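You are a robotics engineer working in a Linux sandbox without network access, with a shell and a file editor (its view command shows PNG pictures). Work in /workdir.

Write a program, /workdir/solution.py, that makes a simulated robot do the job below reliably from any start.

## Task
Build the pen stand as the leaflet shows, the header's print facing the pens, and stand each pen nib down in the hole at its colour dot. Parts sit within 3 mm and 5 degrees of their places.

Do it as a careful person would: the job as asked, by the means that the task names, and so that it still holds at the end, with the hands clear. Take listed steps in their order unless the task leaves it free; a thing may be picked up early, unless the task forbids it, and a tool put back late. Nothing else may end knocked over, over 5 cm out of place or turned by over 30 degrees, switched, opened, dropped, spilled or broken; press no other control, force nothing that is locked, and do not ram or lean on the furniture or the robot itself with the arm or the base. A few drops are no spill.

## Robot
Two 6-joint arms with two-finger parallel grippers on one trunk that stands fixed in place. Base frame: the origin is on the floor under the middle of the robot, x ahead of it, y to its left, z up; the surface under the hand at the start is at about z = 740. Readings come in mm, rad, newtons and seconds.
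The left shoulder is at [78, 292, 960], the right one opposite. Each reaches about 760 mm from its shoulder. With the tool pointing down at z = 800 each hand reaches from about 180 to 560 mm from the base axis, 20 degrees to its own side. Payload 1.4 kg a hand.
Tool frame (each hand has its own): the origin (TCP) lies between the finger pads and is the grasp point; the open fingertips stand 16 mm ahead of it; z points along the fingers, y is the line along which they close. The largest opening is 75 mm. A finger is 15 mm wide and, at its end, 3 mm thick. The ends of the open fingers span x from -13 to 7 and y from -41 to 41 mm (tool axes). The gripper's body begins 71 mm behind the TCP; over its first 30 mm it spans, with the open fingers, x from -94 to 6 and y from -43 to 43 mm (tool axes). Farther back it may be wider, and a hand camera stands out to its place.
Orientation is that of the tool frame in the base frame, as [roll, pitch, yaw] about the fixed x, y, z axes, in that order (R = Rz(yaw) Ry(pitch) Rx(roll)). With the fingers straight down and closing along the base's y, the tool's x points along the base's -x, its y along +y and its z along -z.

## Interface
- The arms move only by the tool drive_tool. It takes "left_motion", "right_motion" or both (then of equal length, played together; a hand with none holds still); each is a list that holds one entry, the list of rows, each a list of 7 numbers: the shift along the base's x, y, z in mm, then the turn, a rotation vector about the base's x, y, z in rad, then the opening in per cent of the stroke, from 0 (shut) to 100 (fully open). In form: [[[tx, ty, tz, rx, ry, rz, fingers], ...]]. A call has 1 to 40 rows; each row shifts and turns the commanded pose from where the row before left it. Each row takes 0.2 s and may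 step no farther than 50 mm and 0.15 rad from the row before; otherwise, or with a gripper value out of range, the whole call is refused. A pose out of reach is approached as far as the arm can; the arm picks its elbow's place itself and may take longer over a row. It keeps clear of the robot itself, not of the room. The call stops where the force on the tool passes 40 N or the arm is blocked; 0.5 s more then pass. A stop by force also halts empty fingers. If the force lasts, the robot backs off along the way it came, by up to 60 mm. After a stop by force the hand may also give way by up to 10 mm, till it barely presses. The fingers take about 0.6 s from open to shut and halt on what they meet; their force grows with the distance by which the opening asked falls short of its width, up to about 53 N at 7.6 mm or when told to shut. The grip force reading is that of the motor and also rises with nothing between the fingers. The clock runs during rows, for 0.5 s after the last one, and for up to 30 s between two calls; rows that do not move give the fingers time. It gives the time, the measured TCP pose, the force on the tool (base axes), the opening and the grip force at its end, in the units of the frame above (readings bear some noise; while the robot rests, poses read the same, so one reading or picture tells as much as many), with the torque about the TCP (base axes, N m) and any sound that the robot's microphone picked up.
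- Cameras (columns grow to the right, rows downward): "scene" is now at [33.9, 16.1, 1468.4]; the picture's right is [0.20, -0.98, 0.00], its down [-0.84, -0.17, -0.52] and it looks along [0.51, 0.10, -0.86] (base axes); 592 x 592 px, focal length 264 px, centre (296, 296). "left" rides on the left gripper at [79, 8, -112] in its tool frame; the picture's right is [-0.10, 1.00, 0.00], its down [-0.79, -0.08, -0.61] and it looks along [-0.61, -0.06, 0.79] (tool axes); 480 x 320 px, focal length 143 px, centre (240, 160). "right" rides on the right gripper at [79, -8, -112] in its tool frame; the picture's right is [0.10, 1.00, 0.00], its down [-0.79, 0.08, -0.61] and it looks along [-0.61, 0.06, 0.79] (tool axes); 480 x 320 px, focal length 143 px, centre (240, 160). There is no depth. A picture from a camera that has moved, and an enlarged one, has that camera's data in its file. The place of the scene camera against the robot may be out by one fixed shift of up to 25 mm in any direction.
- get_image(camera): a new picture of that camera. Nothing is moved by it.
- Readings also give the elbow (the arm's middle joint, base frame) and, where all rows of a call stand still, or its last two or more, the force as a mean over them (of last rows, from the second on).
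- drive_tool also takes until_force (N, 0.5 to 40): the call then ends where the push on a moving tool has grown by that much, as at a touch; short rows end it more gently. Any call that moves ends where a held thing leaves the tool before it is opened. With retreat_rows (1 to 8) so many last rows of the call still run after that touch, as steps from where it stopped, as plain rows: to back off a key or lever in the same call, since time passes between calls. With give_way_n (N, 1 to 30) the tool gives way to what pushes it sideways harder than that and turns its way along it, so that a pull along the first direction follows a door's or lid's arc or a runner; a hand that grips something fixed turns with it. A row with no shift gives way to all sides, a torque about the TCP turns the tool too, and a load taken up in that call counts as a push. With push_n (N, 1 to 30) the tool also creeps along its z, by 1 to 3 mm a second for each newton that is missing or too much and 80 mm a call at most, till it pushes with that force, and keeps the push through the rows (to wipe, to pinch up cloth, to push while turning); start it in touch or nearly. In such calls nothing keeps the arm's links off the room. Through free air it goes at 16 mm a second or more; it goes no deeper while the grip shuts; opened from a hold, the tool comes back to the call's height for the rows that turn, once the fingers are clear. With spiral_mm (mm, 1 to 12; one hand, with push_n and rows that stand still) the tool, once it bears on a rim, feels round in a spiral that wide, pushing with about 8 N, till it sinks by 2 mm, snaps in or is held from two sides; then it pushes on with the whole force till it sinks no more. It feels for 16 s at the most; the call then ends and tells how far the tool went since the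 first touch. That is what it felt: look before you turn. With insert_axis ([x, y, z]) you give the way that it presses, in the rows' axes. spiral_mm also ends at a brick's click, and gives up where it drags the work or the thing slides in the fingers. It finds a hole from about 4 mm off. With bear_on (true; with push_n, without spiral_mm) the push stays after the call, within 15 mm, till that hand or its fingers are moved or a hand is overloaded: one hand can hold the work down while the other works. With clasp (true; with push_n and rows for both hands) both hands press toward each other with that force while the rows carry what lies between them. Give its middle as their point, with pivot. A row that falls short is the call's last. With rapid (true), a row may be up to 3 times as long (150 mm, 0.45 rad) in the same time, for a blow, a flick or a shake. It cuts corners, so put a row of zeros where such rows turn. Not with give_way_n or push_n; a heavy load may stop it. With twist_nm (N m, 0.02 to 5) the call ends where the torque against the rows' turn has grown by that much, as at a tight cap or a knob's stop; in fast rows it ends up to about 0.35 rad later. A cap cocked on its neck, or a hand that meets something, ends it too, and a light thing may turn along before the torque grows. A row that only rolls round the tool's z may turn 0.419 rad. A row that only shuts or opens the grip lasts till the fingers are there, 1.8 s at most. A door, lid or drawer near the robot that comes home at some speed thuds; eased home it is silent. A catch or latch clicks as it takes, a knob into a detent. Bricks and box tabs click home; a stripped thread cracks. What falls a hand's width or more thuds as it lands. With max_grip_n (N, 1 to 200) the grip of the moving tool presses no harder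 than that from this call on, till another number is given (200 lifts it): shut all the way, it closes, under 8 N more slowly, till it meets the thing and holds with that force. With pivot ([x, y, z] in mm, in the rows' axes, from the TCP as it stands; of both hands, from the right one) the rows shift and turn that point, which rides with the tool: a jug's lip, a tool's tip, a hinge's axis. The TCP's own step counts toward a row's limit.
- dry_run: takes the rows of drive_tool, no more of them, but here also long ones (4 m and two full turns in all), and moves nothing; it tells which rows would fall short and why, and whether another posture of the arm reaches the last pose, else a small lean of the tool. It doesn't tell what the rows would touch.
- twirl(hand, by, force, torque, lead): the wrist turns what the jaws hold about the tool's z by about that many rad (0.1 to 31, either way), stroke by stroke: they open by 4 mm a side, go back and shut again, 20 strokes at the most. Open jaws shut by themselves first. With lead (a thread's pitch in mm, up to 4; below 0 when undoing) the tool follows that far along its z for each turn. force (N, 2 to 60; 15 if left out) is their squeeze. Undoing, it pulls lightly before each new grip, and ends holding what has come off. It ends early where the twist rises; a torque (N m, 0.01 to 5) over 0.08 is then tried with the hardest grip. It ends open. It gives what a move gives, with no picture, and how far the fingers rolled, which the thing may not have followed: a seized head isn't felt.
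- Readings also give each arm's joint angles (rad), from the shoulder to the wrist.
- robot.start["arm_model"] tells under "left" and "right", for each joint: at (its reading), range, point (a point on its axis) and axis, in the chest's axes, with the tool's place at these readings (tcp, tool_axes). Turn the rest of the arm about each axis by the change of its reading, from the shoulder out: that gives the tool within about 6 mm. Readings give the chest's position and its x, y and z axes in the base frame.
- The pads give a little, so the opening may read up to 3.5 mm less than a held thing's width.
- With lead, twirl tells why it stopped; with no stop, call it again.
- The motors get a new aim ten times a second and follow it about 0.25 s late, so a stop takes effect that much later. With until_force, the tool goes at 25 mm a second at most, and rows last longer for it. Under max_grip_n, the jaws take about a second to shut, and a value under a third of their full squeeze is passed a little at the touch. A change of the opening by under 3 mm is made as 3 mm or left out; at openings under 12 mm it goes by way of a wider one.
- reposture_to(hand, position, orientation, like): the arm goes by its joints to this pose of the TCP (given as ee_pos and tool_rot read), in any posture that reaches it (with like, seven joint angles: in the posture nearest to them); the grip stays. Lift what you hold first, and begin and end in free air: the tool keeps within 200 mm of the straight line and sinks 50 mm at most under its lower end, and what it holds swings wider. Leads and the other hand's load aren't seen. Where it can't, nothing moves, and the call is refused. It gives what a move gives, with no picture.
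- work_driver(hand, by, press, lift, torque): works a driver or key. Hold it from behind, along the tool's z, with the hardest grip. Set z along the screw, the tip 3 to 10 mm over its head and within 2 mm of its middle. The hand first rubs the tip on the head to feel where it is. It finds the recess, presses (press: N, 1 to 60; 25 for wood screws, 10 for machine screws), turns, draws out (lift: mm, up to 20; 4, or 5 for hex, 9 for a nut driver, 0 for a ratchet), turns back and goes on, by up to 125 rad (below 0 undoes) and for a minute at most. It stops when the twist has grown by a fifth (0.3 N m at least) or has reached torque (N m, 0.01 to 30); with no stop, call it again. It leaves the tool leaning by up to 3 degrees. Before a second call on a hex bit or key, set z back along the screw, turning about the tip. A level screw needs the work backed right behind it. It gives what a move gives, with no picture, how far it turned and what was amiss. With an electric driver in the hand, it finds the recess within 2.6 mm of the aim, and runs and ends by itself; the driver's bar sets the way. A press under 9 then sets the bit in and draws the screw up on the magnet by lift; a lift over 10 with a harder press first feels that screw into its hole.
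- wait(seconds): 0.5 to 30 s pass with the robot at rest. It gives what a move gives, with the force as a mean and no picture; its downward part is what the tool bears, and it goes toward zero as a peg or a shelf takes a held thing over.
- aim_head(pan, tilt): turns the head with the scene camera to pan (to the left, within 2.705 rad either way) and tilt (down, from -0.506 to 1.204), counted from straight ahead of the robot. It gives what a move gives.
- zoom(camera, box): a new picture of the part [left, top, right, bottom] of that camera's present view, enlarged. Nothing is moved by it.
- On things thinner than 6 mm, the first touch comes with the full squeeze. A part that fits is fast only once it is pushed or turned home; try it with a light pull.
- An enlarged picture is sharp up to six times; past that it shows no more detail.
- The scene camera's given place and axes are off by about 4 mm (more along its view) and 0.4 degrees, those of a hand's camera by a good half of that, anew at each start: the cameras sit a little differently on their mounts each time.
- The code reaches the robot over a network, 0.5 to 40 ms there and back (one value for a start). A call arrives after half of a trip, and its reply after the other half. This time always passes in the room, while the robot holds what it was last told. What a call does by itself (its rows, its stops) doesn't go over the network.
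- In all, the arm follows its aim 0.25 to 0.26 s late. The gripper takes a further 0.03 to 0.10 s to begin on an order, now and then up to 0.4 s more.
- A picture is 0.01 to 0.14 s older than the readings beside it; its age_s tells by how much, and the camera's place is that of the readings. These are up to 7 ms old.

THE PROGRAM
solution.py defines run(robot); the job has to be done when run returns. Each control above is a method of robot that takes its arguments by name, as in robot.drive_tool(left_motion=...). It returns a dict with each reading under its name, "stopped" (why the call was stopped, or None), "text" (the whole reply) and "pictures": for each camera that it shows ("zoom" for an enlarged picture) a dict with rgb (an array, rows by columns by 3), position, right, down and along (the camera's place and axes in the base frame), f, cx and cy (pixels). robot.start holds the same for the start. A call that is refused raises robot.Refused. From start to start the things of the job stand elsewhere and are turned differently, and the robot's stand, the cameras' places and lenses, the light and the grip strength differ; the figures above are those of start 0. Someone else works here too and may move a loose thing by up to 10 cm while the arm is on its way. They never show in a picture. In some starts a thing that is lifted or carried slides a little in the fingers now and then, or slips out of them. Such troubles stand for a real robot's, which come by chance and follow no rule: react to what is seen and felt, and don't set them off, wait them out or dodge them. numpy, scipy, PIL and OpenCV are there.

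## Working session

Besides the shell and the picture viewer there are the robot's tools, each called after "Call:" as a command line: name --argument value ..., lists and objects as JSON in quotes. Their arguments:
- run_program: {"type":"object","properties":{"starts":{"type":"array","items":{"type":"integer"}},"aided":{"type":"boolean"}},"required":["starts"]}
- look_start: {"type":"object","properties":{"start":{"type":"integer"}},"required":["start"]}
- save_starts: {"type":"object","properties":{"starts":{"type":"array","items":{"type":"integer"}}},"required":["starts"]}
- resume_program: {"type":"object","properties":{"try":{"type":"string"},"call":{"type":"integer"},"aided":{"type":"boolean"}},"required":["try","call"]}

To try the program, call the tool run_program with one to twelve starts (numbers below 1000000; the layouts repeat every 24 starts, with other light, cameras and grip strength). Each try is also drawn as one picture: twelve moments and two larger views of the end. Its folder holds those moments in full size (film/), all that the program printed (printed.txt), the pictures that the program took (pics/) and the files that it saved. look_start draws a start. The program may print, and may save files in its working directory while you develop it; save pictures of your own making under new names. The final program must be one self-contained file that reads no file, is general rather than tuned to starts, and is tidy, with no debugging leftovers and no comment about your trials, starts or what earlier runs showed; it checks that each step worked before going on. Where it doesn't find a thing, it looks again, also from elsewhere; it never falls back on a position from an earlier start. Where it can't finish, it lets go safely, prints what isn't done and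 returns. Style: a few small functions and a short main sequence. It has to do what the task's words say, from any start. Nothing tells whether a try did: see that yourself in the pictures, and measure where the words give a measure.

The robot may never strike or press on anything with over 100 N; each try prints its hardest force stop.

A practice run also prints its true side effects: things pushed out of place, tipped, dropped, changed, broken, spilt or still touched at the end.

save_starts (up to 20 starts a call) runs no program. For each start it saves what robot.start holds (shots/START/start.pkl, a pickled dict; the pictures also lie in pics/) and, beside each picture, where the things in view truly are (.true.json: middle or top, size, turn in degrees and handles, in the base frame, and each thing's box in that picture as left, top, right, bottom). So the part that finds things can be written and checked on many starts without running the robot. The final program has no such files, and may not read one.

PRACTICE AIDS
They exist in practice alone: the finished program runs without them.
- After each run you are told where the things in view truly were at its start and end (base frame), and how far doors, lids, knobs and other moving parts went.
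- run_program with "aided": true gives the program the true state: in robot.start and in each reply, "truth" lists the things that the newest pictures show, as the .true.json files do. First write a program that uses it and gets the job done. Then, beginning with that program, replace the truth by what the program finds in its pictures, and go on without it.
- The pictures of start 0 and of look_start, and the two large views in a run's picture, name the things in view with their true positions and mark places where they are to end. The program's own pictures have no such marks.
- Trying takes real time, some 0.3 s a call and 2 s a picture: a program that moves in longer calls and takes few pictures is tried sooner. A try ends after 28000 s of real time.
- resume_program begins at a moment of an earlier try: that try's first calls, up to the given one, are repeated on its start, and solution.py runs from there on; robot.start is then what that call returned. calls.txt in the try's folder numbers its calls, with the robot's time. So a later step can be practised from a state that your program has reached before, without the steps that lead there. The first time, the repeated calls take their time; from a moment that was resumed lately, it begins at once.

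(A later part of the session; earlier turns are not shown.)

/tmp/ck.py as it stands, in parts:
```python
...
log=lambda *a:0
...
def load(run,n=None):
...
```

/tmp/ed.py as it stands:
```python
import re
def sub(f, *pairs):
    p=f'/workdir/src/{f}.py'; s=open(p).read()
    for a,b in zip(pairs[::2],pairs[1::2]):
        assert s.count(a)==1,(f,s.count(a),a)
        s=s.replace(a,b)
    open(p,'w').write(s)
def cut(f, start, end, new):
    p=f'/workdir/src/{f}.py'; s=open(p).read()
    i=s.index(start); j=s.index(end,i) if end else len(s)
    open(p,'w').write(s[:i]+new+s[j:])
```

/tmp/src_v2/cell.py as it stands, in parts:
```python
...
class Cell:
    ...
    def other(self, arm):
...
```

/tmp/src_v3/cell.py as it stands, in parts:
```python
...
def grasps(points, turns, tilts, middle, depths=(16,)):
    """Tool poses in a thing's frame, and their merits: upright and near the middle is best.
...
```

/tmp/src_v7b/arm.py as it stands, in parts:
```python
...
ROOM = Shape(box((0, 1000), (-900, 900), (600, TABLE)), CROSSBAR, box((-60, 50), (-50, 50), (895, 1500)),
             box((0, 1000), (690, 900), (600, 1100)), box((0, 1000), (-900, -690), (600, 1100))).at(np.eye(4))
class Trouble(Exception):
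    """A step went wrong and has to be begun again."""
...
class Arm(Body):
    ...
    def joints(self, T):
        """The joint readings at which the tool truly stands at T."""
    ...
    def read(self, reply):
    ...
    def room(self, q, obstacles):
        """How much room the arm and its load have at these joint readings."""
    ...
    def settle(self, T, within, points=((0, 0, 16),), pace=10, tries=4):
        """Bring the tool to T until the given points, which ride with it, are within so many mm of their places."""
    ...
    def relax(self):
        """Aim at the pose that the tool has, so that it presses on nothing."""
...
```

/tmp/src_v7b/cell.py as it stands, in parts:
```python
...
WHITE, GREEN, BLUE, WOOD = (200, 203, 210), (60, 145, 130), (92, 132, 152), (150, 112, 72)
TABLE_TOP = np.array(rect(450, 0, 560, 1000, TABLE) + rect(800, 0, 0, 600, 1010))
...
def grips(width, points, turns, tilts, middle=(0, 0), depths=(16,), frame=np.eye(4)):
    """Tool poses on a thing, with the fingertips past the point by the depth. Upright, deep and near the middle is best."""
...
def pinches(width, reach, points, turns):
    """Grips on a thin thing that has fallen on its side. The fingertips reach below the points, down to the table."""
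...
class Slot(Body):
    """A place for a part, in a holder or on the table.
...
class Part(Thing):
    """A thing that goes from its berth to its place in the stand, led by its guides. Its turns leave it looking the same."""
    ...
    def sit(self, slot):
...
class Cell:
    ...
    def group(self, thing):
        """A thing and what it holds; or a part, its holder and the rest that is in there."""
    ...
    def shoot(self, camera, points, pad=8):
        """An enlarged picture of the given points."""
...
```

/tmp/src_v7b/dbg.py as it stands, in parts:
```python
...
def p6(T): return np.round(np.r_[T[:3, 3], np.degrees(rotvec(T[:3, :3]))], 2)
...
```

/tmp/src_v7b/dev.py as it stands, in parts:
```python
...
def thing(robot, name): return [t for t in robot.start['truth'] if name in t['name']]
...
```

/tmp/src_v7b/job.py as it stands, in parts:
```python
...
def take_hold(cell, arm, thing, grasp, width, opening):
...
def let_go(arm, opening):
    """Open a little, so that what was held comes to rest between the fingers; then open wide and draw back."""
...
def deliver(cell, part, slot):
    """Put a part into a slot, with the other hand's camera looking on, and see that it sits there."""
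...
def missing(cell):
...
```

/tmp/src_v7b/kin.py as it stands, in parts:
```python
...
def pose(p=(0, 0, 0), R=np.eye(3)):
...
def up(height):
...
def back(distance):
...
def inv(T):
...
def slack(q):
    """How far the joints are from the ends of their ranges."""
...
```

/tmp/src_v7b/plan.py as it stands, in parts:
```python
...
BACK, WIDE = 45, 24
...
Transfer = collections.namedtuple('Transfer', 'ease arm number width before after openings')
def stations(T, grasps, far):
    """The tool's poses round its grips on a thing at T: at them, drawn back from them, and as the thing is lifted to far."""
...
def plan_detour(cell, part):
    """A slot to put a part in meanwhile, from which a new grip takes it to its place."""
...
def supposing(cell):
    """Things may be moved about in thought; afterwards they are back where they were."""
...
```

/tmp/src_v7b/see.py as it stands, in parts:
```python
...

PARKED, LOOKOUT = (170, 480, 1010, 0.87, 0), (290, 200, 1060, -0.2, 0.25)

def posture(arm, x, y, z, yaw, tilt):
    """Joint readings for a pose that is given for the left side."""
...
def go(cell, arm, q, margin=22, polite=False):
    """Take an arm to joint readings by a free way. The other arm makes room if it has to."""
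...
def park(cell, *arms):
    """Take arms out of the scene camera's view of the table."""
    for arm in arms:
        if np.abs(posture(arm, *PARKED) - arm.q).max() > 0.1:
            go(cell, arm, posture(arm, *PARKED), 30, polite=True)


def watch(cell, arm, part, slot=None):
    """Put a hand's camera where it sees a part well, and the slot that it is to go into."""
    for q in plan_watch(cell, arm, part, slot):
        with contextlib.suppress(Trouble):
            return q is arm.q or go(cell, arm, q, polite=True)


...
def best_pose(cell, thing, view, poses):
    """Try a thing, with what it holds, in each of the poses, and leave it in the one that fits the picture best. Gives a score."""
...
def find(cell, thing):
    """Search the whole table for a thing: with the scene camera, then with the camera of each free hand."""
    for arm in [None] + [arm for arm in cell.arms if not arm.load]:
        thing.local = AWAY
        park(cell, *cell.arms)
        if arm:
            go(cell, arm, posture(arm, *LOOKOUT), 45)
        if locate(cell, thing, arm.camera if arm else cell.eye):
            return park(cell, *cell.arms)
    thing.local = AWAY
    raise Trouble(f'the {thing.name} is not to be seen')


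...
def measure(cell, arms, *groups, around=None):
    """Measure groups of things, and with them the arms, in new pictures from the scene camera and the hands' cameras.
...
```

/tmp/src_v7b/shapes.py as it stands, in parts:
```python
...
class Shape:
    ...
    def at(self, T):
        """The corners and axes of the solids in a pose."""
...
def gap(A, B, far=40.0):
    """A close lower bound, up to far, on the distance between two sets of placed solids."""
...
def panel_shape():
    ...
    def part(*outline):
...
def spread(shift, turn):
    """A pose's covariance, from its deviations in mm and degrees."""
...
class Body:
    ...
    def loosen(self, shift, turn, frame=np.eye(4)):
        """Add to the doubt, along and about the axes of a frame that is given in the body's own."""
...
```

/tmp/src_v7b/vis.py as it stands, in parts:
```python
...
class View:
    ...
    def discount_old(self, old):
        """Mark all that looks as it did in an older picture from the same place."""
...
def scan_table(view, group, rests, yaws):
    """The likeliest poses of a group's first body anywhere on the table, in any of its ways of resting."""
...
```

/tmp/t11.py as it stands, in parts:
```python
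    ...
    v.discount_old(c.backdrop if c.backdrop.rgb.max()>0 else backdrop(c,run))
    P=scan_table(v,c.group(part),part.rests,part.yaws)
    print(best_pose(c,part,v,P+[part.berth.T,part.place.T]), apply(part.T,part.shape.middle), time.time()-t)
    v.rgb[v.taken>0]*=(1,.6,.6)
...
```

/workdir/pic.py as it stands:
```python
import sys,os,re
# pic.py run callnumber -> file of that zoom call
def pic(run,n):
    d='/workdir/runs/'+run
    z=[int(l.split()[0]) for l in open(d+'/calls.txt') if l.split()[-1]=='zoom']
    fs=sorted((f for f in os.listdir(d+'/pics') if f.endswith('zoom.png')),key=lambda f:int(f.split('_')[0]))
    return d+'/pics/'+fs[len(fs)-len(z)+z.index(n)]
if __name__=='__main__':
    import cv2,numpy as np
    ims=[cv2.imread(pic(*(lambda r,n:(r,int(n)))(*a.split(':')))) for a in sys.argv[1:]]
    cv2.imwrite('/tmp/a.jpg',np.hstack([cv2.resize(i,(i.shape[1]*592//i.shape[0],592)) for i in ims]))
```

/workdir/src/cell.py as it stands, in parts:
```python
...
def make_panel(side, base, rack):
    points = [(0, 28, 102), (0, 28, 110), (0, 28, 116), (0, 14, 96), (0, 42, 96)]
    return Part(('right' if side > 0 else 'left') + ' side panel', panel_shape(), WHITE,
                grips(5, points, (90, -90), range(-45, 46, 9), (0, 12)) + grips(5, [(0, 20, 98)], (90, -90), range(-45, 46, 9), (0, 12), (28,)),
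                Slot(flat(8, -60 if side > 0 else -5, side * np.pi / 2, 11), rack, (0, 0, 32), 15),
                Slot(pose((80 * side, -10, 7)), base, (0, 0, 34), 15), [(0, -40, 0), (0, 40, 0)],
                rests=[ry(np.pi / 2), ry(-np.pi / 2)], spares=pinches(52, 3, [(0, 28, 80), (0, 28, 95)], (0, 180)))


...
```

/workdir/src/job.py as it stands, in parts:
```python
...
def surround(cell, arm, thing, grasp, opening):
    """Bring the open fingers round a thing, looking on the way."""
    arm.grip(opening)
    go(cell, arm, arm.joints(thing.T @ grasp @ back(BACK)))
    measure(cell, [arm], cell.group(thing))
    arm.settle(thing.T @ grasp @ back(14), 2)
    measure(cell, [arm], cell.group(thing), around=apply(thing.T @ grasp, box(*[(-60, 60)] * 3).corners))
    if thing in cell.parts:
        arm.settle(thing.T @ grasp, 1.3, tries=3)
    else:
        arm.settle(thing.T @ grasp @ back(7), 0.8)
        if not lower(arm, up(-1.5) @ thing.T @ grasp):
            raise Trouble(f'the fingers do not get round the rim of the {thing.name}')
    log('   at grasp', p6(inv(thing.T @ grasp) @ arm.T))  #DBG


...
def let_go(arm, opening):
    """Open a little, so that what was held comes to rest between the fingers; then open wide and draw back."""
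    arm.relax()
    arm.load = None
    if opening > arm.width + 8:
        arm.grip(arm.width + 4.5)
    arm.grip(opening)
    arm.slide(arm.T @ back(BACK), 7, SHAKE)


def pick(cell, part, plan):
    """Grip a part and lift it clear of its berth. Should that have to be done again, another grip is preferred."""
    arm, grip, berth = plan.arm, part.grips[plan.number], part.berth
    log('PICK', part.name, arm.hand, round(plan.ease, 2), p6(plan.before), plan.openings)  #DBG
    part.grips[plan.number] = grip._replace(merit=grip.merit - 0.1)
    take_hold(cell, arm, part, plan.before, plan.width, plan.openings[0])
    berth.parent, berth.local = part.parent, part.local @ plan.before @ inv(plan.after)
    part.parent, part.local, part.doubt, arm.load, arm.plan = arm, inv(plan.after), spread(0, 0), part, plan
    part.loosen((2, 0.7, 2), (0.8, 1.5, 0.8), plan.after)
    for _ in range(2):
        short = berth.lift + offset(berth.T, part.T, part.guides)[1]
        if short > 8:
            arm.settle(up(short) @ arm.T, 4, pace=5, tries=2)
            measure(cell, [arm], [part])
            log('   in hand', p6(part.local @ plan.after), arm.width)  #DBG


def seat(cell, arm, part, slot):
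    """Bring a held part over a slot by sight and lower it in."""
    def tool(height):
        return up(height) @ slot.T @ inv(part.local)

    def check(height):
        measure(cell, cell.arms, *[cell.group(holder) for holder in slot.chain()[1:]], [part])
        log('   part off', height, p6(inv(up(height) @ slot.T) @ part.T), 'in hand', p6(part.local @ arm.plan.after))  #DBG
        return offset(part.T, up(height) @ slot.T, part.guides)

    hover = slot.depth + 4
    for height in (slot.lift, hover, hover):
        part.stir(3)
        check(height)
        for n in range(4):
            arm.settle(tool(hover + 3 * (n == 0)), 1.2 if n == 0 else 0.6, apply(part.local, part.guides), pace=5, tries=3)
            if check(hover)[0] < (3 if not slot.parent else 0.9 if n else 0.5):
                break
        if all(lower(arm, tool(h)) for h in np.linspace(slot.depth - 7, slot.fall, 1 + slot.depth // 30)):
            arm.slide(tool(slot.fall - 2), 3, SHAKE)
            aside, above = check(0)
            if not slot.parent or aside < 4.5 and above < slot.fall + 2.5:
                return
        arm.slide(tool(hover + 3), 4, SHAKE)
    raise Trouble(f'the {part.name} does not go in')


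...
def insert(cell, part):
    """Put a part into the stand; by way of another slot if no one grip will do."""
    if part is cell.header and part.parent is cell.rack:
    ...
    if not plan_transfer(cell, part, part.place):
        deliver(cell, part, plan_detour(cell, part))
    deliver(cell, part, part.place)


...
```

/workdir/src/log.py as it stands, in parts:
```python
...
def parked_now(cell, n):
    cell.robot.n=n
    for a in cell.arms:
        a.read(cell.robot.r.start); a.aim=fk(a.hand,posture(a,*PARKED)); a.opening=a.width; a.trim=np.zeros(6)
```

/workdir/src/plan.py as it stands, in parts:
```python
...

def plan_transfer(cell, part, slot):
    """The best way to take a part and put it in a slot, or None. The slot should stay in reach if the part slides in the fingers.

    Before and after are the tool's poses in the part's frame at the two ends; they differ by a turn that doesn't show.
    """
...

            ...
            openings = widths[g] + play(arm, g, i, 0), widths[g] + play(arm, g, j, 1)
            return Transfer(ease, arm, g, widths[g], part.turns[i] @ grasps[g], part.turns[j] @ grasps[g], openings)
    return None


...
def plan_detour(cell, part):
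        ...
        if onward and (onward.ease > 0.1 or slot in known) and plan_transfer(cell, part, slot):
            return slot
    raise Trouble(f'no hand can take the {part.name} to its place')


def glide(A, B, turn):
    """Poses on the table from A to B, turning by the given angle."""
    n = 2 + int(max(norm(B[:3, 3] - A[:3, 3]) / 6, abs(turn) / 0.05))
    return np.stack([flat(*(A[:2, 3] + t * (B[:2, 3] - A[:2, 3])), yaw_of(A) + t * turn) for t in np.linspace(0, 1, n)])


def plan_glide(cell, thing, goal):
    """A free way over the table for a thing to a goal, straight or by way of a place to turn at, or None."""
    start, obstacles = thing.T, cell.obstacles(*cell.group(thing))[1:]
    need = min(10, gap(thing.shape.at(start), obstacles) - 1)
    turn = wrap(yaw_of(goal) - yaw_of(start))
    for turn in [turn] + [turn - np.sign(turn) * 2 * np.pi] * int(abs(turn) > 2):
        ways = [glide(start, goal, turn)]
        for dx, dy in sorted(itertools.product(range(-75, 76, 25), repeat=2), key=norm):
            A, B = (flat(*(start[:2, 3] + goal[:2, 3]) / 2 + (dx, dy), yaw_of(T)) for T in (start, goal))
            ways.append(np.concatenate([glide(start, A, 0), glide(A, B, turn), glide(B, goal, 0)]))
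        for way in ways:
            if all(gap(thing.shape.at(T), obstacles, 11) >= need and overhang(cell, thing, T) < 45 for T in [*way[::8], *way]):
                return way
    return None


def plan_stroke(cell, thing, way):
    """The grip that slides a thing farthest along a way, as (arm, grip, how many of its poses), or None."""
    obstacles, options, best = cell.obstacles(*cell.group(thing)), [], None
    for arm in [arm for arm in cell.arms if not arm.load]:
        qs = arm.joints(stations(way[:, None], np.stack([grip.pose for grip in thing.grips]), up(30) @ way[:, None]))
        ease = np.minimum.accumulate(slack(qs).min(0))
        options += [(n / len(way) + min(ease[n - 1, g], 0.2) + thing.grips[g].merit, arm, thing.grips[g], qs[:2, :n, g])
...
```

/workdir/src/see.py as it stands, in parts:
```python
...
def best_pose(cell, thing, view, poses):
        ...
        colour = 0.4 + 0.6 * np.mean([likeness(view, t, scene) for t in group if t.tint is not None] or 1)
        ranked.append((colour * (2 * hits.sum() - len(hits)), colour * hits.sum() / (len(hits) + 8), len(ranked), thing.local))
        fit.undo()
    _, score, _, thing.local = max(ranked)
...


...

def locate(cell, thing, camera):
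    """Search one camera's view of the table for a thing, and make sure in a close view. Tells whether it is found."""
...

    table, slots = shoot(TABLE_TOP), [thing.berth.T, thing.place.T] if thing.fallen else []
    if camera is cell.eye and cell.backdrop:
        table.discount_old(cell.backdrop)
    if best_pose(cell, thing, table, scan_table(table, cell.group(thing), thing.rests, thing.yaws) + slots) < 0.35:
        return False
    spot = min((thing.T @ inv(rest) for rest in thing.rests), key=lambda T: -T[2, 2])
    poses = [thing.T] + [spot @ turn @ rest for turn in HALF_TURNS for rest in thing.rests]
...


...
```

```bash
cd /workdir; cat > /tmp/e1.py <<'E'
exec(open('/tmp/ed.py').read())
cut('see','PARKED, LOOKOUT','def go(','''PARKED, LOOKOUT = np.array([(-1.0, -0.06, 1.77, 1.44, 1.57, -0.13), (0.41, -0.09, 1.58, 1.41, 1.62, 0.2)])


''')
s=open('/workdir/src/see.py').read().replace('posture(arm, *PARKED)','PARKED').replace('posture(arm, *LOOKOUT)','LOOKOUT'); open('/workdir/src/see.py','w').write(s)
sub('log','posture(a,*PARKED)','PARKED')
sub('plan','''def plan_transfer(cell, part, slot):
    """The best way to take a part and put it in a slot, or None. The slot should stay in reach if the part slides in the fingers.
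''','''def transfers(cell, part, slot):
    """The ways to take a part and put it in a slot, best first. The slot should stay in reach if the part slides in the fingers.
''','''            return Transfer(ease, arm, g, widths[g], part.turns[i] @ grasps[g], part.turns[j] @ grasps[g], openings)
    return None
''','''            yield Transfer(ease, arm, g, widths[g], part.turns[i] @ grasps[g], part.turns[j] @ grasps[g], openings)


def plan_transfer(cell, part, slot):
    return next(transfers(cell, part, slot), None)
''','''            return slot
    raise Trouble(f'no hand can take the {part.name} to its place')
''','''            return slot
    return None


def can_meet(cell, part, T, give, take):
    """Whether the two hands have room for their grips on a part at T, and for coming and going."""
    def solids(plan, distance, extra):
        return np.concatenate(plan.arm.solids(plan.arm.joints(T @ plan.after @ back(distance)), plan.width + extra))

    holding, going, coming, taking = solids(give, 0, 0), solids(give, BACK, 10), solids(take, BACK, 50), solids(take, 0, WIDE)
    obstacles = cell.obstacles(part)
    return (gap(holding, taking, 7) > 6 and gap(going, taking, 7) > 6 and gap(holding, coming, 30) > 28
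            and all(plan.arm.room(plan.arm.joints(T @ plan.after), obstacles) > 45 for plan in (give, take)))


def plan_handover(cell, part):
    """A pose in the air at which one hand can pass a part to the other, and the plans of the two hands."""
    def holds(slot):
        return list(enumerate(plan for plan in transfers(cell, part, slot) if (plan.before == plan.after).all()))

    gives, rng = holds(Slot(up(40) @ part.T)), np.random.default_rng()
    with supposing(cell):
        part.sit(part.place)
        pairs = [(i + j, give, take) for j, take in holds(part.place) for i, give in gives if give.arm is not take.arm]
    poses = np.stack([pose(rng.uniform((350, -150, 900), (520, 250, 1100)), R) for R in Rot.random(4000).as_matrix()])
    for _, *plans in sorted(pairs, key=lambda pair: pair[0])[:1000]:
        ease = np.min([slack(plan.arm.joints(poses @ plan.after @ back(d))) for plan in plans for d in (0, BACK)], 0)
        for n in np.argsort(-ease)[:6]:
            if ease[n] > 0.15 and can_meet(cell, part, poses[n], *plans):
                return poses[n], *plans
    raise Trouble(f'no hand can take the {part.name} to its place')
''')
sub('job','''    arm.grip(opening)
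    go(cell, arm, arm.joints(thing.T @ grasp @ back(BACK)))
    measure(cell, [arm], cell.group(thing))
    arm.settle(thing.T @ grasp @ back(14), 2)
    measure(cell, [arm], cell.group(thing), around''','''    arms = cell.arms if arm.other.load is thing else [arm]
    arm.grip(opening)
    go(cell, arm, arm.joints(thing.T @ grasp @ back(BACK)))
    measure(cell, arms, cell.group(thing))
    arm.settle(thing.T @ grasp @ back(14), 2)
    measure(cell, arms, cell.group(thing), around''',
'''def pick(cell, part, plan):
    """Grip a part and lift it clear of its berth. Should that have to be done again, another grip is preferred."""
    arm, grip, berth = plan.arm, part.grips[plan.number], part.berth
''','''def carry(part, plan):
    """From now on a part rides with the hand that has gripped it."""
    part.parent, part.local, part.doubt, plan.arm.load, plan.arm.plan = plan.arm, inv(plan.after), spread(0, 0), part, plan
    part.loosen((2, 0.7, 2), (0.8, 1.5, 0.8), plan.after)


def pick(cell, part, plan):
    """Grip a part and lift it clear of its berth. Should that have to be done again, another grip is preferred."""
    arm, grip, berth = plan.arm, part.grips[plan.number], part.berth
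''','''    part.parent, part.local, part.doubt, arm.load, arm.plan = arm, inv(plan.after), spread(0, 0), part, plan
    part.loosen((2, 0.7, 2), (0.8, 1.5, 0.8), plan.after)
    for _''','''    carry(part, plan)
    for _''',
'''def seat(cell, arm, part, slot):''','''def hand_over(cell, part):
    """Pass a part from one hand to the other in the air."""
    T, give, take = plan_handover(cell, part)
    log('HANDOVER', part.name, p6(T), give.arm.hand, p6(give.after), p6(take.after))  #DBG
    if not give.arm.load:
        pick(cell, part, give)
    park(cell, take.arm)
    go(cell, give.arm, give.arm.joints(T @ inv(part.local)))
    take_hold(cell, take.arm, part, take.after, take.width, take.width + WIDE)
    carry(part, take)
    let_go(give.arm, give.width + 10)
    measure(cell, cell.arms, [part])
    log('   in hand', p6(part.local @ take.after), take.arm.width)  #DBG
    park(cell, give.arm)


def seat(cell, arm, part, slot):''',
'''    """Put a part into the stand; by way of another slot if no one grip will do."""''',
'''    """Put a part into the stand; by way of another slot or of the other hand if no one grip will do."""''',
'''        deliver(cell, part, plan_detour(cell, part))
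''','''        if slot := plan_detour(cell, part):
            deliver(cell, part, slot)
        else:
            hand_over(cell, part)
''','''    arm.relax()
    if arm.load and not''','''    with contextlib.suppress(Trouble):
        arm.relax()
    if arm.load and not''')
E
python3 /tmp/e1.py; cat > /tmp/t20.py <<'E'
exec(open('/tmp/ck.py').read())
ims=[]
for run,n in (('028_start0',84),('028_start11',85),('028_start6',250),('028_start10',144),('028_start3',129),('028_start2',-1)):
    c=load(run,n); part=missing(c)[0]; print(run,part.name,p6(part.T),len(part.grips)); t=time.time()
    try:
        T,g,k=plan_handover(c,part); print('  ',p6(T),g.arm.hand,p6(g.after),g.openings,p6(k.after),k.ease)
        print('   ',g.arm.joints(T@g.after),k.arm.joints(T@k.after))
    except Trouble as e: print(e)
    print(time.time()-t)
E
python3 /tmp/t20.py
```

```text
028_start0 right side panel [334.44 243.96 746.86 -35.42 -76.87 -52.74] 172
   [390.33 -47.81 933.77   1.21 -67.23  40.75] left [ 13.  28.  80.  -0. -90.  -0.] (np.int64(102), np.int64(102)) [   0.     28.    116.   -106.65  106.65   34.65] 0.25
    [0.68 0.45 1.49 0.98 1.03 1.29] [ 0.76 -0.61  2.72  0.08  1.23 -1.8 ]
2.133654832839966
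028_start11 right side panel [250.58 262.02 741.97  50.76 -78.61  50.96] 172
no hand can take the right side panel to its place
0.4499943256378174
028_start6 left side panel [311.22 310.07 742.46  94.35  49.49 -93.96] 172
no hand can take the left side panel to its place
8.732029914855957
028_start10 left side panel [ 240.17  159.85  757.13 -122.48   25.3  -123.6 ] 172
   [ 476.42   31.27 1098.76    0.58 -102.64  -74.9 ] right [ 13.  28.  80.  -0. -90.  -0.] (np.int64(62), np.int64(102)) [   0.     20.     86.    127.28 -127.28   -0.  ] 0.25
    [0.77 0.34 1.17 0.75 1.64 1.62] [ 0.19 -0.19  2.34 -0.65  0.9   0.72]
0.4391660690307617
028_start3 left side panel [367.9  189.97 766.92  50.96  80.24 -46.96] 172
no hand can take the left side panel to its place
4.041124105453491
028_start2 right side panel [349.6  504.82 743.27 -54.54 -78.05 -54.65] 172
no hand can take the right side panel to its place
0.3946187496185303
```

```bash
cd /workdir; cat > /tmp/t22.py <<'E'
exec(open('/tmp/ck.py').read())
for run,n in (('028_start11',85),('028_start6',250),('028_start3',129),('028_start2',-1)):
    c=load(run,n); part=missing(c)[0]; print(run,part.name,p6(part.T),p6(part.place.T))
    gives=list(transfers(c,part,Slot(up(40)@part.T)))
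    print(' gives',collections.Counter(g.arm.hand for g in gives))
    with supposing(c):
        part.sit(part.place); takes=list(transfers(c,part,part.place))
    print(' takes',collections.Counter((g.arm.hand,g.width) for g in takes))
    for g in takes:
        if g.arm.hand=='right': print('     ',p6(g.after),round(g.ease,2))
    sp=part.spares; ob=c.obstacles(part)
    arm=c.arms[0]; qs=arm.joints(stations(part.T,np.stack([g.pose for g in sp]),up(30)@part.T)); sl=slack(qs).min(0)
    if not gives:
      for i in range(len(sp)):
        if sl[i]>-.2:
            f,p,l=arm.solids(qs[0,i],62); print('   ',i,round(sl[i],2),round(f[:,:16,2].min(),1),[round(gap(s,ob[1:],30)) for s in (f,p,l[1:])], [round(gap(s,ROOM[1:2],30)) for s in (f,p,l[1:])])
E
python3 /tmp/t22.py | cut -c1-150 | head -120
```

```text
028_start11 right side panel [250.58 262.02 741.97  50.76 -78.61  50.96] [376.88  38.3  747.    -0.02   0.04 -84.66]
 gives Counter()
 takes Counter({('left', np.int64(5)): 72, ('right', np.int64(5)): 64, ('left', np.int64(52)): 12, ('right', np.int64(52)): 10})
      [   0.     21.88   86.15 -122.59  122.59    9.65] 0.25
      [   0.     23.71   86.59 -117.56  117.56   18.62] 0.25
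      [   0.     25.45   87.31 -112.24  112.24   26.95] 0.25
      [   0.     27.05   88.29 -106.65  106.65   34.65] 0.25
      [   0.     28.49   89.51 -100.84  100.84   41.77] 0.25
      [   0.     14.     96.   -122.59  122.59    9.65] 0.25
      [   0.     14.     96.   -117.56  117.56   18.62] 0.25
      [   0.     28.    102.   -122.59  122.59    9.65] 0.25
      [   0.     14.     96.   -112.24  112.24   26.95] 0.25
      [   0.     28.    102.   -117.56  117.56   18.62] 0.25
      [   0.     28.    110.   -117.56  117.56   18.62] 0.25
      [   0.     28.    116.   -117.56  117.56   18.62] 0.25
      [   0.     14.     96.   -106.65  106.65   34.65] 0.25
      [   0.     28.    102.   -112.24  112.24   26.95] 0.25
      [   0.     28.    110.   -112.24  112.24   26.95] 0.25
      [   0.     28.    116.   -112.24  112.24   26.95] 0.25
      [   0.     42.     96.   -117.56  117.56   18.62] 0.25
      [   0.     14.     96.   -100.84  100.84   41.77] 0.25
      [   0.     20.     86.    127.28 -127.28   -0.  ] 0.04
      [   0.     28.    102.   -106.65  106.65   34.65] 0.25
      [   0.     28.    110.   -106.65  106.65   34.65] 0.25
      [   0.     28.    116.   -106.65  106.65   34.65] 0.25
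      [   0.     42.     96.   -112.24  112.24   26.95] 0.25
      [   0.     28.    102.   -100.84  100.84   41.77] 0.25
      [   0.     28.    110.   -100.84  100.84   41.77] 0.25
      [   0.     28.    116.   -100.84  100.84   41.77] 0.25
      [   0.     42.     96.   -106.65  106.65   34.65] 0.25
      [   0.     42.     96.   -100.84  100.84   41.77] 0.25
      [   0.     28.    110.   -122.59  122.59    9.65] 0.1
      [   0.     28.    116.   -122.59  122.59    9.65] 0.1
      [   0.     14.     96.    127.28 -127.28   -0.  ] 0.04
      [   0.     42.     96.   -122.59  122.59    9.65] 0.1
      [  14.08   28.    100.69 -149.23    0.    100.65] 0.25
      [  13.86   28.     88.   -155.88    0.     90.  ] 0.25
      [  13.86   28.    103.   -155.88    0.     90.  ] 0.25
      [  13.3    28.     90.39 -161.78    0.     78.91] 0.25
      [  13.3    28.    105.39 -161.78    0.     78.91] 0.25
      [   0.     21.88   86.15 -122.59  122.59    9.65] 0.25
      [   0.     23.71   86.59 -117.56  117.56   18.62] 0.25
      [   0.     25.45   87.31 -112.24  112.24   26.95] 0.25
      [   0.     27.05   88.29 -106.65  106.65   34.65] 0.25
      [   0.     28.49   89.51 -100.84  100.84   41.77] 0.25
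      [   0.     14.     96.   -122.59  122.59    9.65] 0.25
      [   0.     14.     96.   -117.56  117.56   18.62] 0.25
      [   0.     28.    102.   -122.59  122.59    9.65] 0.25
      [   0.     14.     96.   -112.24  112.24   26.95] 0.25
      [   0.     28.    102.   -117.56  117.56   18.62] 0.25
      [   0.     28.    110.   -117.56  117.56   18.62] 0.25
      [   0.     28.    116.   -117.56  117.56   18.62] 0.25
      [   0.     14.     96.   -106.65  106.65   34.65] 0.25
      [   0.     28.    102.   -112.24  112.24   26.95] 0.25
      [   0.     28.    110.   -112.24  112.24   26.95] 0.25
      [   0.     28.    116.   -112.24  112.24   26.95] 0.25
      [   0.     42.     96.   -117.56  117.56   18.62] 0.25
      [   0.     14.     96.   -100.84  100.84   41.77] 0.25
      [   0.     20.     86.    127.28 -127.28   -0.  ] 0.04
      [   0.     28.    102.   -106.65  106.65   34.65] 0.25
      [   0.     28.    110.   -106.65  106.65   34.65] 0.25
      [   0.     28.    116.   -106.65  106.65   34.65] 0.25
      [   0.     42.     96.   -112.24  112.24   26.95] 0.25
      [   0.     28.    102.   -100.84  100.84   41.77] 0.25
      [   0.     28.    110.   -100.84  100.84   41.77] 0.25
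      [   0.     28.    116.   -100.84  100.84   41.77] 0.25
      [   0.     42.     96.   -106.65  106.65   34.65] 0.25
      [   0.     42.     96.   -100.84  100.84   41.77] 0.25
      [   0.     28.    110.   -122.59  122.59    9.65] 0.1
      [   0.     28.    116.   -122.59  122.59    9.65] 0.1
      [   0.     14.     96.    127.28 -127.28   -0.  ] 0.04
      [   0.     42.     96.   -122.59  122.59    9.65] 0.1
      [  14.08   28.    100.69 -149.23    0.    100.65] 0.25
      [  13.86   28.     88.   -155.88    0.     90.  ] 0.25
      [  13.86   28.    103.   -155.88    0.     90.  ] 0.25
      [  13.3    28.     90.39 -161.78    0.     78.91] 0.25
      [  13.3    28.    105.39 -161.78    0.     78.91] 0.25
    2 0.66 740.3 [30, -45, -63] [30, -45, -63]
    6 0.62 740.5 [30, -45, -64] [30, -45, -64]
    10 0.66 740.2 [30, -57, -38] [30, -57, -38]
    14 0.71 740.4 [30, -62, -38] [30, -62, -38]
    17 -0.02 739.7 [1, -13, 23] [1, -13, 23]
    18 0.56 740.1 [30, -45, -31] [30, -45, -31]
    21 -0.1 739.9 [1, -17, 14] [1, -17, 14]
    22 0.61 740.2 [30, -51, -39] [30, -51, -39]
    25 0.21 739.7 [16, -16, 30] [16, -16, 30]
    26 0.45 739.9 [30, -32, -10] [30, -32, -10]
    29 0.13 739.9 [13, -19, 30] [13, -19, 30]
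    30 0.49 740.1 [30, -38, -16] [30, -38, -16]
    33 0.28 739.6 [30, -31, 30] [30, -31, 30]
    34 0.35 739.6 [30, -18, 16] [30, -18, 16]
    37 0.28 739.8 [30, -33, 30] [30, -33, 30]
    38 0.38 739.8 [30, -25, 7] [30, -25, 7]
028_start6 left side panel [311.22 310.07 742.46  94.35  49.49 -93.96] [396.28 220.51 747.15   0.03   0.14 -93.24]
 gives Counter({'left': 17, 'right': 8})
 takes Counter({('left', np.int64(5)): 84})
028_start3 left side panel [367.9  189.97 766.92  50.96  80.24 -46.96] [441.57 116.13 746.94  -0.11   0.05 -83.44]
 gives Counter({'left': 8, 'right': 2})
 takes Counter({('left', np.int64(5)): 72, ('right', np.int64(5)): 20})
      [   0.     28.49   89.51 -100.84  100.84   41.77] 0.25
      [   0.     14.     96.   -100.84  100.84   41.77] 0.25
      [   0.     28.    102.   -100.84  100.84   41.77] 0.25
      [   0.     28.    110.   -100.84  100.84   41.77] 0.25
      [   0.     28.    116.   -100.84  100.84   41.77] 0.25
      [   0.     27.05   88.29 -106.65  106.65   34.65] 0.08
      [   0.     42.     96.   -100.84  100.84   41.77] 0.25
      [   0.     14.     96.   -106.65  106.65   34.65] 0.1
      [   0.     28.    102.   -106.65  106.65   34.65] 0.04
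      [   0.     28.    110.   -106.65  106.65   34.65] 0.02
      [   0.     28.49   89.51 -100.84  100.84   41.77] 0.25
      [   0.     14.     96.   -100.84  100.84   41.77] 0.25
      [   0.     28.    102.   -100.84  100.84   41.77] 0.25
      [   0.     28.    110.   -100.84  100.84   41.77] 0.25
      [   0.     28.    116.   -100.84  100.84   41.77] 0.25
      [   0.     27.05   88.29 -106.65  106.65   34.65] 0.08
      [   0.     42.     96.   -100.84  100.84   41.77] 0.25
      [   0.     14.     96.   -106.65  106.65   34.65] 0.1
      [   0.     28.    102.   -106.65  106.65   34.65] 0.04
      [   0.     28.    110.   -106.65  106.65   34.65] 0.02
028_start2 right side panel [349.6  504.82 743.27 -54.54 -78.05 -54.65] [400.28 -43.37 747.16  -0.01   0.04 -83.44]
```

```bash
cd /workdir; cat > /tmp/e1.py <<'E'
exec(open('/tmp/ed.py').read())
sub('cell','''    return Part(('right' if side > 0 else 'left') + ' side panel', panel_shape(), WHITE,
                grips(5, points, (90, -90), range(-45, 46, 9), (0, 12)) + grips(5, [(0, 20, 98)], (90, -90), range(-45, 46, 9), (0, 12), (28,)),
''','''    def faces(points, depth=16, most=45):
        return grips(5, points, (90, -90), range(-most, most + 1, 9), (0, 12), (depth,))
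    return Part(('right' if side > 0 else 'left') + ' side panel', panel_shape(), WHITE,
                faces([(0, 28, 102), (0, 28, 110), (0, 28, 116), (0, 14, 96), (0, 42, 96)]) + faces([(0, 20, 98)], 28),
''','''    points = [(0, 28, 102), (0, 28, 110), (0, 28, 116), (0, 14, 96), (0, 42, 96)]
''','','''spares=pinches(52, 3, [(0, 28, 80), (0, 28, 95)], (0, 180)))''','''spares=pinches(52, 3, [(0, 28, 80), (0, 28, 95)], (0, 180)) + faces([(0, -34, 56)], most=63))''')
E
python3 /tmp/e1.py; python3 /tmp/t20.py; cat > /tmp/t23.py <<'E'
exec(open('/tmp/ck.py').read())
c=load('028_start0',84); part=missing(c)[0]; a=c.arms[0]
def S(G,w): return np.concatenate([f.shape.at(G@pose((0,s*w/2,0))) for s,f in a.fingers.items()]+[a.shape.at(G)])
pin=[g for g in part.grips if g.width==52]; fa=[g for g in part.grips if g.width==5 and g.pose[1,2]>-.01 and g.pose[1,0]>0]
for g in pin: print(p6(g.pose)[2].round(),np.round(g.pose[:3,2],1),np.round(g.pose[:3,0],1),''.join('O' if gap(S(g.pose,52),S(f.pose,29))>6 and gap(S(g.pose,52),S(f.pose@back(45),55))>28 else 'o' if gap(S(g.pose,52),S(f.pose,29))>6 else '.' for f in fa))
E
python3 /tmp/t23.py
```

```text
028_start0 right side panel [334.44 243.96 746.86 -35.42 -76.87 -52.74] 202
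   [ 430.1    33.31 1001.37  -18.29  -71.65   43.95] left [ 13.  28.  80.  -0. -90.  -0.] (np.int64(102), np.int64(102)) [   0.     14.     96.   -112.24  112.24   26.95] 0.25
    [0.37 0.28 1.57 1.05 0.83 0.81] [ 1.09 -0.08  2.21  0.1   1.91 -1.79]
0.9244663715362549
028_start11 right side panel [250.58 262.02 741.97  50.76 -78.61  50.96] 202
no hand can take the right side panel to its place
0.5325164794921875
028_start6 left side panel [311.22 310.07 742.46  94.35  49.49 -93.96] 202
   [509.94 128.82 988.5   42.29  11.29 -83.02] left [-13.    28.    95.   127.28  -0.   127.28] (np.int64(102), np.int64(102)) [  0.   -34.    56.   -88.65  88.65  54.33] 0.02708801309517759
    [0.12 0.56 1.17 0.97 0.64 1.66] [ 0.91  0.48  1.85 -0.65  2.26  0.65]
3.545553684234619
028_start10 left side panel [ 240.17  159.85  757.13 -122.48   25.3  -123.6 ] 202
   [504.68 -78.49 933.24  20.62 -77.   -61.74] right [ 13.  28.  80.  -0. -90.  -0.] (np.int64(62), np.int64(102)) [   0.     20.     86.    127.28 -127.28   -0.  ] 0.25
    [0.26 0.41 1.65 0.56 0.75 1.03] [ 0.85  0.21  2.23 -0.59  2.03  0.78]
0.5255951881408691
028_start3 left side panel [367.9  189.97 766.92  50.96  80.24 -46.96] 202
   [ 438.22   10.26 1080.3    32.59   11.98  -39.37] left [-13.  28.  80.   0.  90.   0.] (np.int64(102), np.int64(102)) [   0.    -34.     56.   -100.84  100.84   41.77] 0.25
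    [ 0.77  0.06  1.46  0.35  1.69 -0.41] [ 0.38 -0.06  1.85  0.13  0.93  0.15]
1.999875545501709
028_start2 right side panel [349.6  504.82 743.27 -54.54 -78.05 -54.65] 202
no hand can take the right side panel to its place
0.505540132522583
90.0 [ 0.8  0.  -0.6] [-0.6  0.  -0.8] ....................................OOO.....
90.0 [-0.8  0.  -0.6] [-0.6  0.   0.8] ...........o...ooo..................OOOOOooo
90.0 [-0.8  0.  -0.6] [ 0.6 -0.  -0.8] ....................................OOO.....
90.0 [ 0.8 -0.  -0.6] [ 0.6 -0.   0.8] ...........o...ooo..................OOOOOOoo
105.0 [ 0.8  0.  -0.6] [-0.6  0.  -0.8] ....................................OOO.....
105.0 [-0.8  0.  -0.6] [-0.6  0.   0.8] ....................................OOOOOooo
105.0 [-0.8  0.  -0.6] [ 0.6 -0.  -0.8] ....................................OOO.....
105.0 [ 0.8 -0.  -0.6] [ 0.6 -0.   0.8] ....................................OOOOOOoo
88.0 [ 0.9  0.  -0.5] [-0.5  0.  -0.9] ....................................OOOOOOo.
88.0 [-0.9  0.  -0.5] [-0.5  0.   0.9] .........ooo..Oooo..................OOOOOOoo
88.0 [-0.9  0.  -0.5] [ 0.5 -0.  -0.9] ....................................OOO.....
88.0 [ 0.9 -0.  -0.5] [ 0.5 -0.   0.9] .........ooo..oooo..................OOOOOOoo
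103.0 [ 0.9  0.  -0.5] [-0.5  0.  -0.9] ....................................OOOooooo
103.0 [-0.9  0.  -0.5] [-0.5  0.   0.9] ....................................OOOOOOoo
103.0 [-0.9  0.  -0.5] [ 0.5 -0.  -0.9] ....................................OOO.....
103.0 [ 0.9 -0.  -0.5] [ 0.5 -0.   0.9] ....................................OOOOOOoo
86.0 [ 0.9  0.  -0.4] [-0.4  0.  -0.9] ....................................OOOOOOo.
86.0 [-0.9  0.  -0.4] [-0.4  0.   0.9] ....oo..OoooOOOooo..................OOOOOOoo
86.0 [-0.9  0.  -0.4] [ 0.4 -0.  -0.9] ....................................OOOOOOo.
86.0 [ 0.9 -0.  -0.4] [ 0.4 -0.   0.9] ....oo..ooooOOoooo..................OOOOOOoo
101.0 [ 0.9  0.  -0.4] [-0.4  0.  -0.9] ....................................OOOOOOoo
101.0 [-0.9  0.  -0.4] [-0.4  0.   0.9] .................o..................OOOOOOoo
101.0 [-0.9  0.  -0.4] [ 0.4 -0.  -0.9] ....................................OOOooooo
101.0 [ 0.9 -0.  -0.4] [ 0.4 -0.   0.9] .................o..................OOOOOOoo
83.0 [ 1.   0.  -0.2] [-0.2  0.  -1. ] ....................................OOOOOOoo
83.0 [-1.   0.  -0.2] [-0.2  0.   1. ] ...OOO.OOOOOOOOOOO..................OOOOOOoo
83.0 [-1.   0.  -0.2] [ 0.2 -0.  -1. ] ....................................OOOOOOoo
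83.0 [ 1.  -0.  -0.2] [ 0.2 -0.   1. ] ...OOO.OOOOOOOOOOO..................OOOOOOoo
98.0 [ 1.   0.  -0.2] [-0.2  0.  -1. ] ....................................OOOOOOoo
98.0 [-1.   0.  -0.2] [-0.2  0.   1. ] ...........O...OOO..................OOOOOOoo
98.0 [-1.   0.  -0.2] [ 0.2 -0.  -1. ] ....................................OOOOOOoo
98.0 [ 1.  -0.  -0.2] [ 0.2 -0.   1. ] ...........O...OOO..................OOOOOOoo
80.0 [ 1.  0. -0.] [-0.  0. -1.] ...........o....oo..................OOOOOooo
80.0 [-1.  0. -0.] [-0.  0.  1.] ..OOOOOOOOOOOOOOOO..................OOOOOooo
80.0 [-1.  0. -0.] [ 0. -0. -1.] ...........o....oo..................OOOOOooo
80.0 [ 1. -0. -0.] [ 0. -0.  1.] ..OOOOOOOOOOOOOOOO..................OOOOOooo
95.0 [ 1.  0. -0.] [-0.  0. -1.] ....................................OOOOOooo
95.0 [-1.  0. -0.] [-0.  0.  1.] ..........OO..OOOO..................OOOOOooo
95.0 [-1.  0. -0.] [ 0. -0. -1.] ....................................OOOOOooo
95.0 [ 1. -0. -0.] [ 0. -0.  1.] ..........OO..OOOO..................OOOOOooo
```

```bash
cd /workdir; grep -n FALLEN runs/028_start2/log.txt | head -3; cat > /tmp/t22.py <<'E'
exec(open('/tmp/ck.py').read())
for run,n in (('028_start2',-1),):
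    c=load(run,n); part=missing(c)[0]; print(run,part.name,p6(part.T),p6(part.place.T))
    sp=part.spares[:40]; ob=c.obstacles(part)
    arm=c.arms[0]; qs=arm.joints(stations(part.T,np.stack([g.pose for g in sp]),up(30)@part.T)); sl=slack(qs).min(0)
    for i in range(len(sp)):
        if sl[i]>-.2:
            f,p,l=arm.solids(qs[0,i],62); print('   ',i,round(sl[i],2),round(f[:,:16,2].min(),1),[round(gap(s,ob[1:],30)) for s in (f,p,l[1:])], [round(gap(s,ROOM[1:],30)) for s in (f,p,l[1:])])
E
python3 /tmp/t22.py
```

```text
90:FALLEN right side panel [349.64 505.93 744.15 -54.88 -77.44 -53.79] [330.6  561.25 743.88]
111:FALLEN right side panel [348.93 505.48 744.21 -54.67 -78.05 -54.48] [330.07 560.87 743.72]
132:FALLEN right side panel [349.1  505.58 743.94 -54.73 -78.28 -54.61] [330.33 560.99 743.27]
028_start2 right side panel [349.6  504.82 743.27 -54.54 -78.05 -54.65] [400.28 -43.37 747.16  -0.01   0.04 -83.44]
    2 -0.09 740.3 [-41, -81, -139] [-41, -81, -139]
    9 -0.15 739.7 [30, -57, -47] [30, -57, -47]
    10 0.2 740.2 [-38, -63, -123] [-38, -63, -123]
    13 -0.18 739.5 [19, -71, -62] [19, -71, -62]
    14 0.11 740.1 [-52, -77, -138] [-52, -77, -138]
    17 -0.05 739.7 [30, -46, -23] [30, -46, -23]
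    18 0.39 740.0 [-33, -42, -104] [-33, -42, -104]
    21 -0.08 739.5 [30, -60, -38] [30, -60, -38]
    22 0.33 739.9 [-47, -56, -119] [-47, -56, -119]
    25 0.06 739.7 [30, -30, 10] [30, -30, 10]
    26 0.58 739.9 [-24, -23, -78] [-24, -23, -78]
    29 0.03 739.5 [30, -44, -6] [30, -44, -6]
    30 0.54 739.8 [-38, -38, -93] [-38, -38, -93]
    33 0.18 739.6 [30, -6, 30] [30, -6, 30]
    34 0.77 739.7 [-9, -5, -42] [-9, -5, -42]
    37 0.15 739.5 [30, -20, 30] [30, -20, 30]
    38 0.74 739.6 [-23, -19, -57] [-23, -19, -57]
```

```bash
cd /workdir; cat > /tmp/e1.py <<'E'
exec(open('/tmp/ed.py').read())
sub('see','''    table, slots = shoot(TABLE_TOP), [thing.berth.T, thing.place.T] if thing.fallen else []
    if camera is cell.eye and cell.backdrop:
        table.discount_old(cell.backdrop)
    if best_pose(cell, thing, table, scan_table(table, cell.group(thing), thing.rests, thing.yaws) + slots) < 0.35:
        return False
''','''    table = shoot(TABLE_TOP)
    if camera is cell.eye and cell.backdrop:
        table.discount_old(cell.backdrop)
    if best_pose(cell, thing, table, guesses(cell, thing, table)) < 0.35:
        return False
''','''def locate(cell, thing, camera):''','''def guesses(cell, thing, view):
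    """Where a picture of the table suggests that a thing is. What has fallen may also lie on a holder, or be in its slot."""
    poses, eye = scan_table(view, cell.group(thing), thing.rests, thing.yaws), view.camera.T[:3, 3]
    if not thing.fallen:
        return poses
    return poses + [pose((eye - T[:3, 3]) * 24 / (eye[2] - T[2, 3])) @ T for T in poses] + [thing.berth.T, thing.place.T]


def locate(cell, thing, camera):''',
'''        ranked.append((colour * (2 * hits.sum() - len(hits)), colour * hits.sum() / (len(hits) + 8), len(ranked), thing.local))
''','''        hits &= not thing.fallen or gap(thing.shape.at(thing.T), cell.obstacles(thing)) > -14
        ranked.append((colour * (2 * hits.sum() - len(hits)), colour * hits.sum() / (len(hits) + 8), len(ranked), thing.local))
''')
s=open('/tmp/t11.py').read().replace('posture(a,*PARKED)','PARKED').replace('''    P=scan_table(v,c.group(part),part.rests,part.yaws)
    print(best_pose(c,part,v,P+[part.berth.T,part.place.T])''','''    print(best_pose(c,part,v,guesses(c,part,v))''');open('/tmp/t11.py','w').write(s)
E
python3 /tmp/e1.py; cat /tmp/tb.py; python3 /tmp/t11.py 028_start{0,1,2,3,5,8,9,10:1,11} | cut -c1-200
```

```text
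exec(open('/tmp/ck.py').read())
import re
def table_call(run,k=0):
    L=[l.split() for l in open(f'/workdir/runs/{run}/calls.txt')]
    n=int(re.search(r'call (\d+)',[l for l in open(f'/workdir/runs/{run}/log.txt') if 'TROUBLE' in l][k]).group(1))
    for l in L[n:]:
        if l[-1]=='zoom':
            p=load_pic(pic(run,int(l[0])))
            if p['rgb'].shape[0]==592 and p['f']<640: return n,int(l[0]),p
if __name__=='__main__':
    ims=[]
    for a in sys.argv[1:]:
        run,_,k=a.partition(':'); n,m,p=table_call(run,int(k or 0)); print(run,n,m,p['f']); ims.append(p['rgb'][100:520,:,::-1])
    ims+=[ims[0]*0]*(-len(ims)%3)
    cv2.imwrite('/tmp/a.jpg',np.vstack([np.hstack(ims[i:i+3]) for i in range(0,len(ims),3)]),[1,92])
028_start0 52 right side panel leaflet [596.04 172.45 740.     0.02  -0.   -95.09]
find right side panel scene [[98.32, 0.78], [98.31, 0.78], [32.77, 0.58], [31.7, 0.57]] [335.26 244.46 745.88 -35.61 -78.47 -53.4 ]
0.7807520536632347 [304.67 293.68 753.92] 3.903083324432373
028_start1 102 left side panel leaflet [602.75  -4.5  740.02   0.25   0.36 -81.71]
find left side panel scene [[32.92, 0.6], [23.0, 0.64], [20.76, 0.5], [11.24, 0.39]] [457.49 229.28 768.95 -63.3   72.03  57.47]
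0.6000934789211361 [468.17 286.81 768.36] 3.8650412559509277
028_start2 56 right side panel leaflet [573.25  38.81 739.99   0.16   0.28 -71.29]
find right side panel scene [[12.46, 0.36], [0.0, 0.0], [-2.46, 0.27], [-3.56, 0.26]] [312.17 420.06 746.87  68.02 -72.9   70.17]
0.36305134271053785 [310.2  361.61 745.51] 3.673898220062256
028_start3 96 left side panel leaflet [ 634.98   97.57  740.     -0.33   -0.2  -100.34]
find left side panel scene [[50.51, 0.69], [31.7, 0.59], [27.7, 0.55], [27.53, 0.58]] [377.13 194.86 746.96  53.39  78.1  -43.79]
0.6942262937092205 [404.81 143.33 745.54] 3.703274965286255
028_start5 87 right side panel leaflet [ 592.57 -196.97  740.      0.11   -0.15  -88.27]
find right side panel scene [[117.12, 0.83], [63.4, 0.72], [62.85, 0.63], [60.51, 0.64]] [397.8   85.37 770.14 -23.88  87.89  22.3 ]
0.827919656467141 [448.24 115.01 769.8 ] 4.188997983932495
028_start8 102 left side panel leaflet [ 638.99   64.72  740.     -0.16   -0.02 -103.4 ]
find left side panel scene [[83.63, 0.73], [24.97, 0.74], [24.46, 0.54], [19.98, 0.59]] [ 403.29  290.66  774.33 -108.87  -35.2  -106.37]
0.7331988486991746 [451.71 323.46 772.75] 4.177274465560913
028_start9 54 right side panel leaflet [616.03  61.56 740.03  -0.07  -0.41 -81.94]
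find right side panel scene [[18.87, 0.35], [12.09, 0.46], [-3.23, 0.38], [-7.95, 0.17]] [465.46 293.22 763.66 -77.01  55.95  75.92]
0.3509916985786758 [452.14 350.07 767.49] 3.946265697479248
028_start10 111 left side panel leaflet [536.89 -67.22 739.99  -0.08  -0.5  -83.66]
find left side panel scene [[105.7, 0.79], [99.75, 0.79], [96.86, 0.79], [94.71, 0.77]] [ 239.13  158.83  761.8  -124.86   23.51 -123.16]
0.7929385481255276 [296.81 149.25 759.8 ] 3.9918601512908936
028_start11 55 right side panel leaflet [546.47 163.66 739.99   0.1    0.2  -82.98]
find right side panel scene [[101.64, 0.92], [100.84, 0.92], [12.24, 0.46], [6.49, 0.41]] [250.23 261.54 743.59  51.23 -79.41  50.89]
0.9239778207140087 [225.19 208.66 743.23] 4.010117530822754
```

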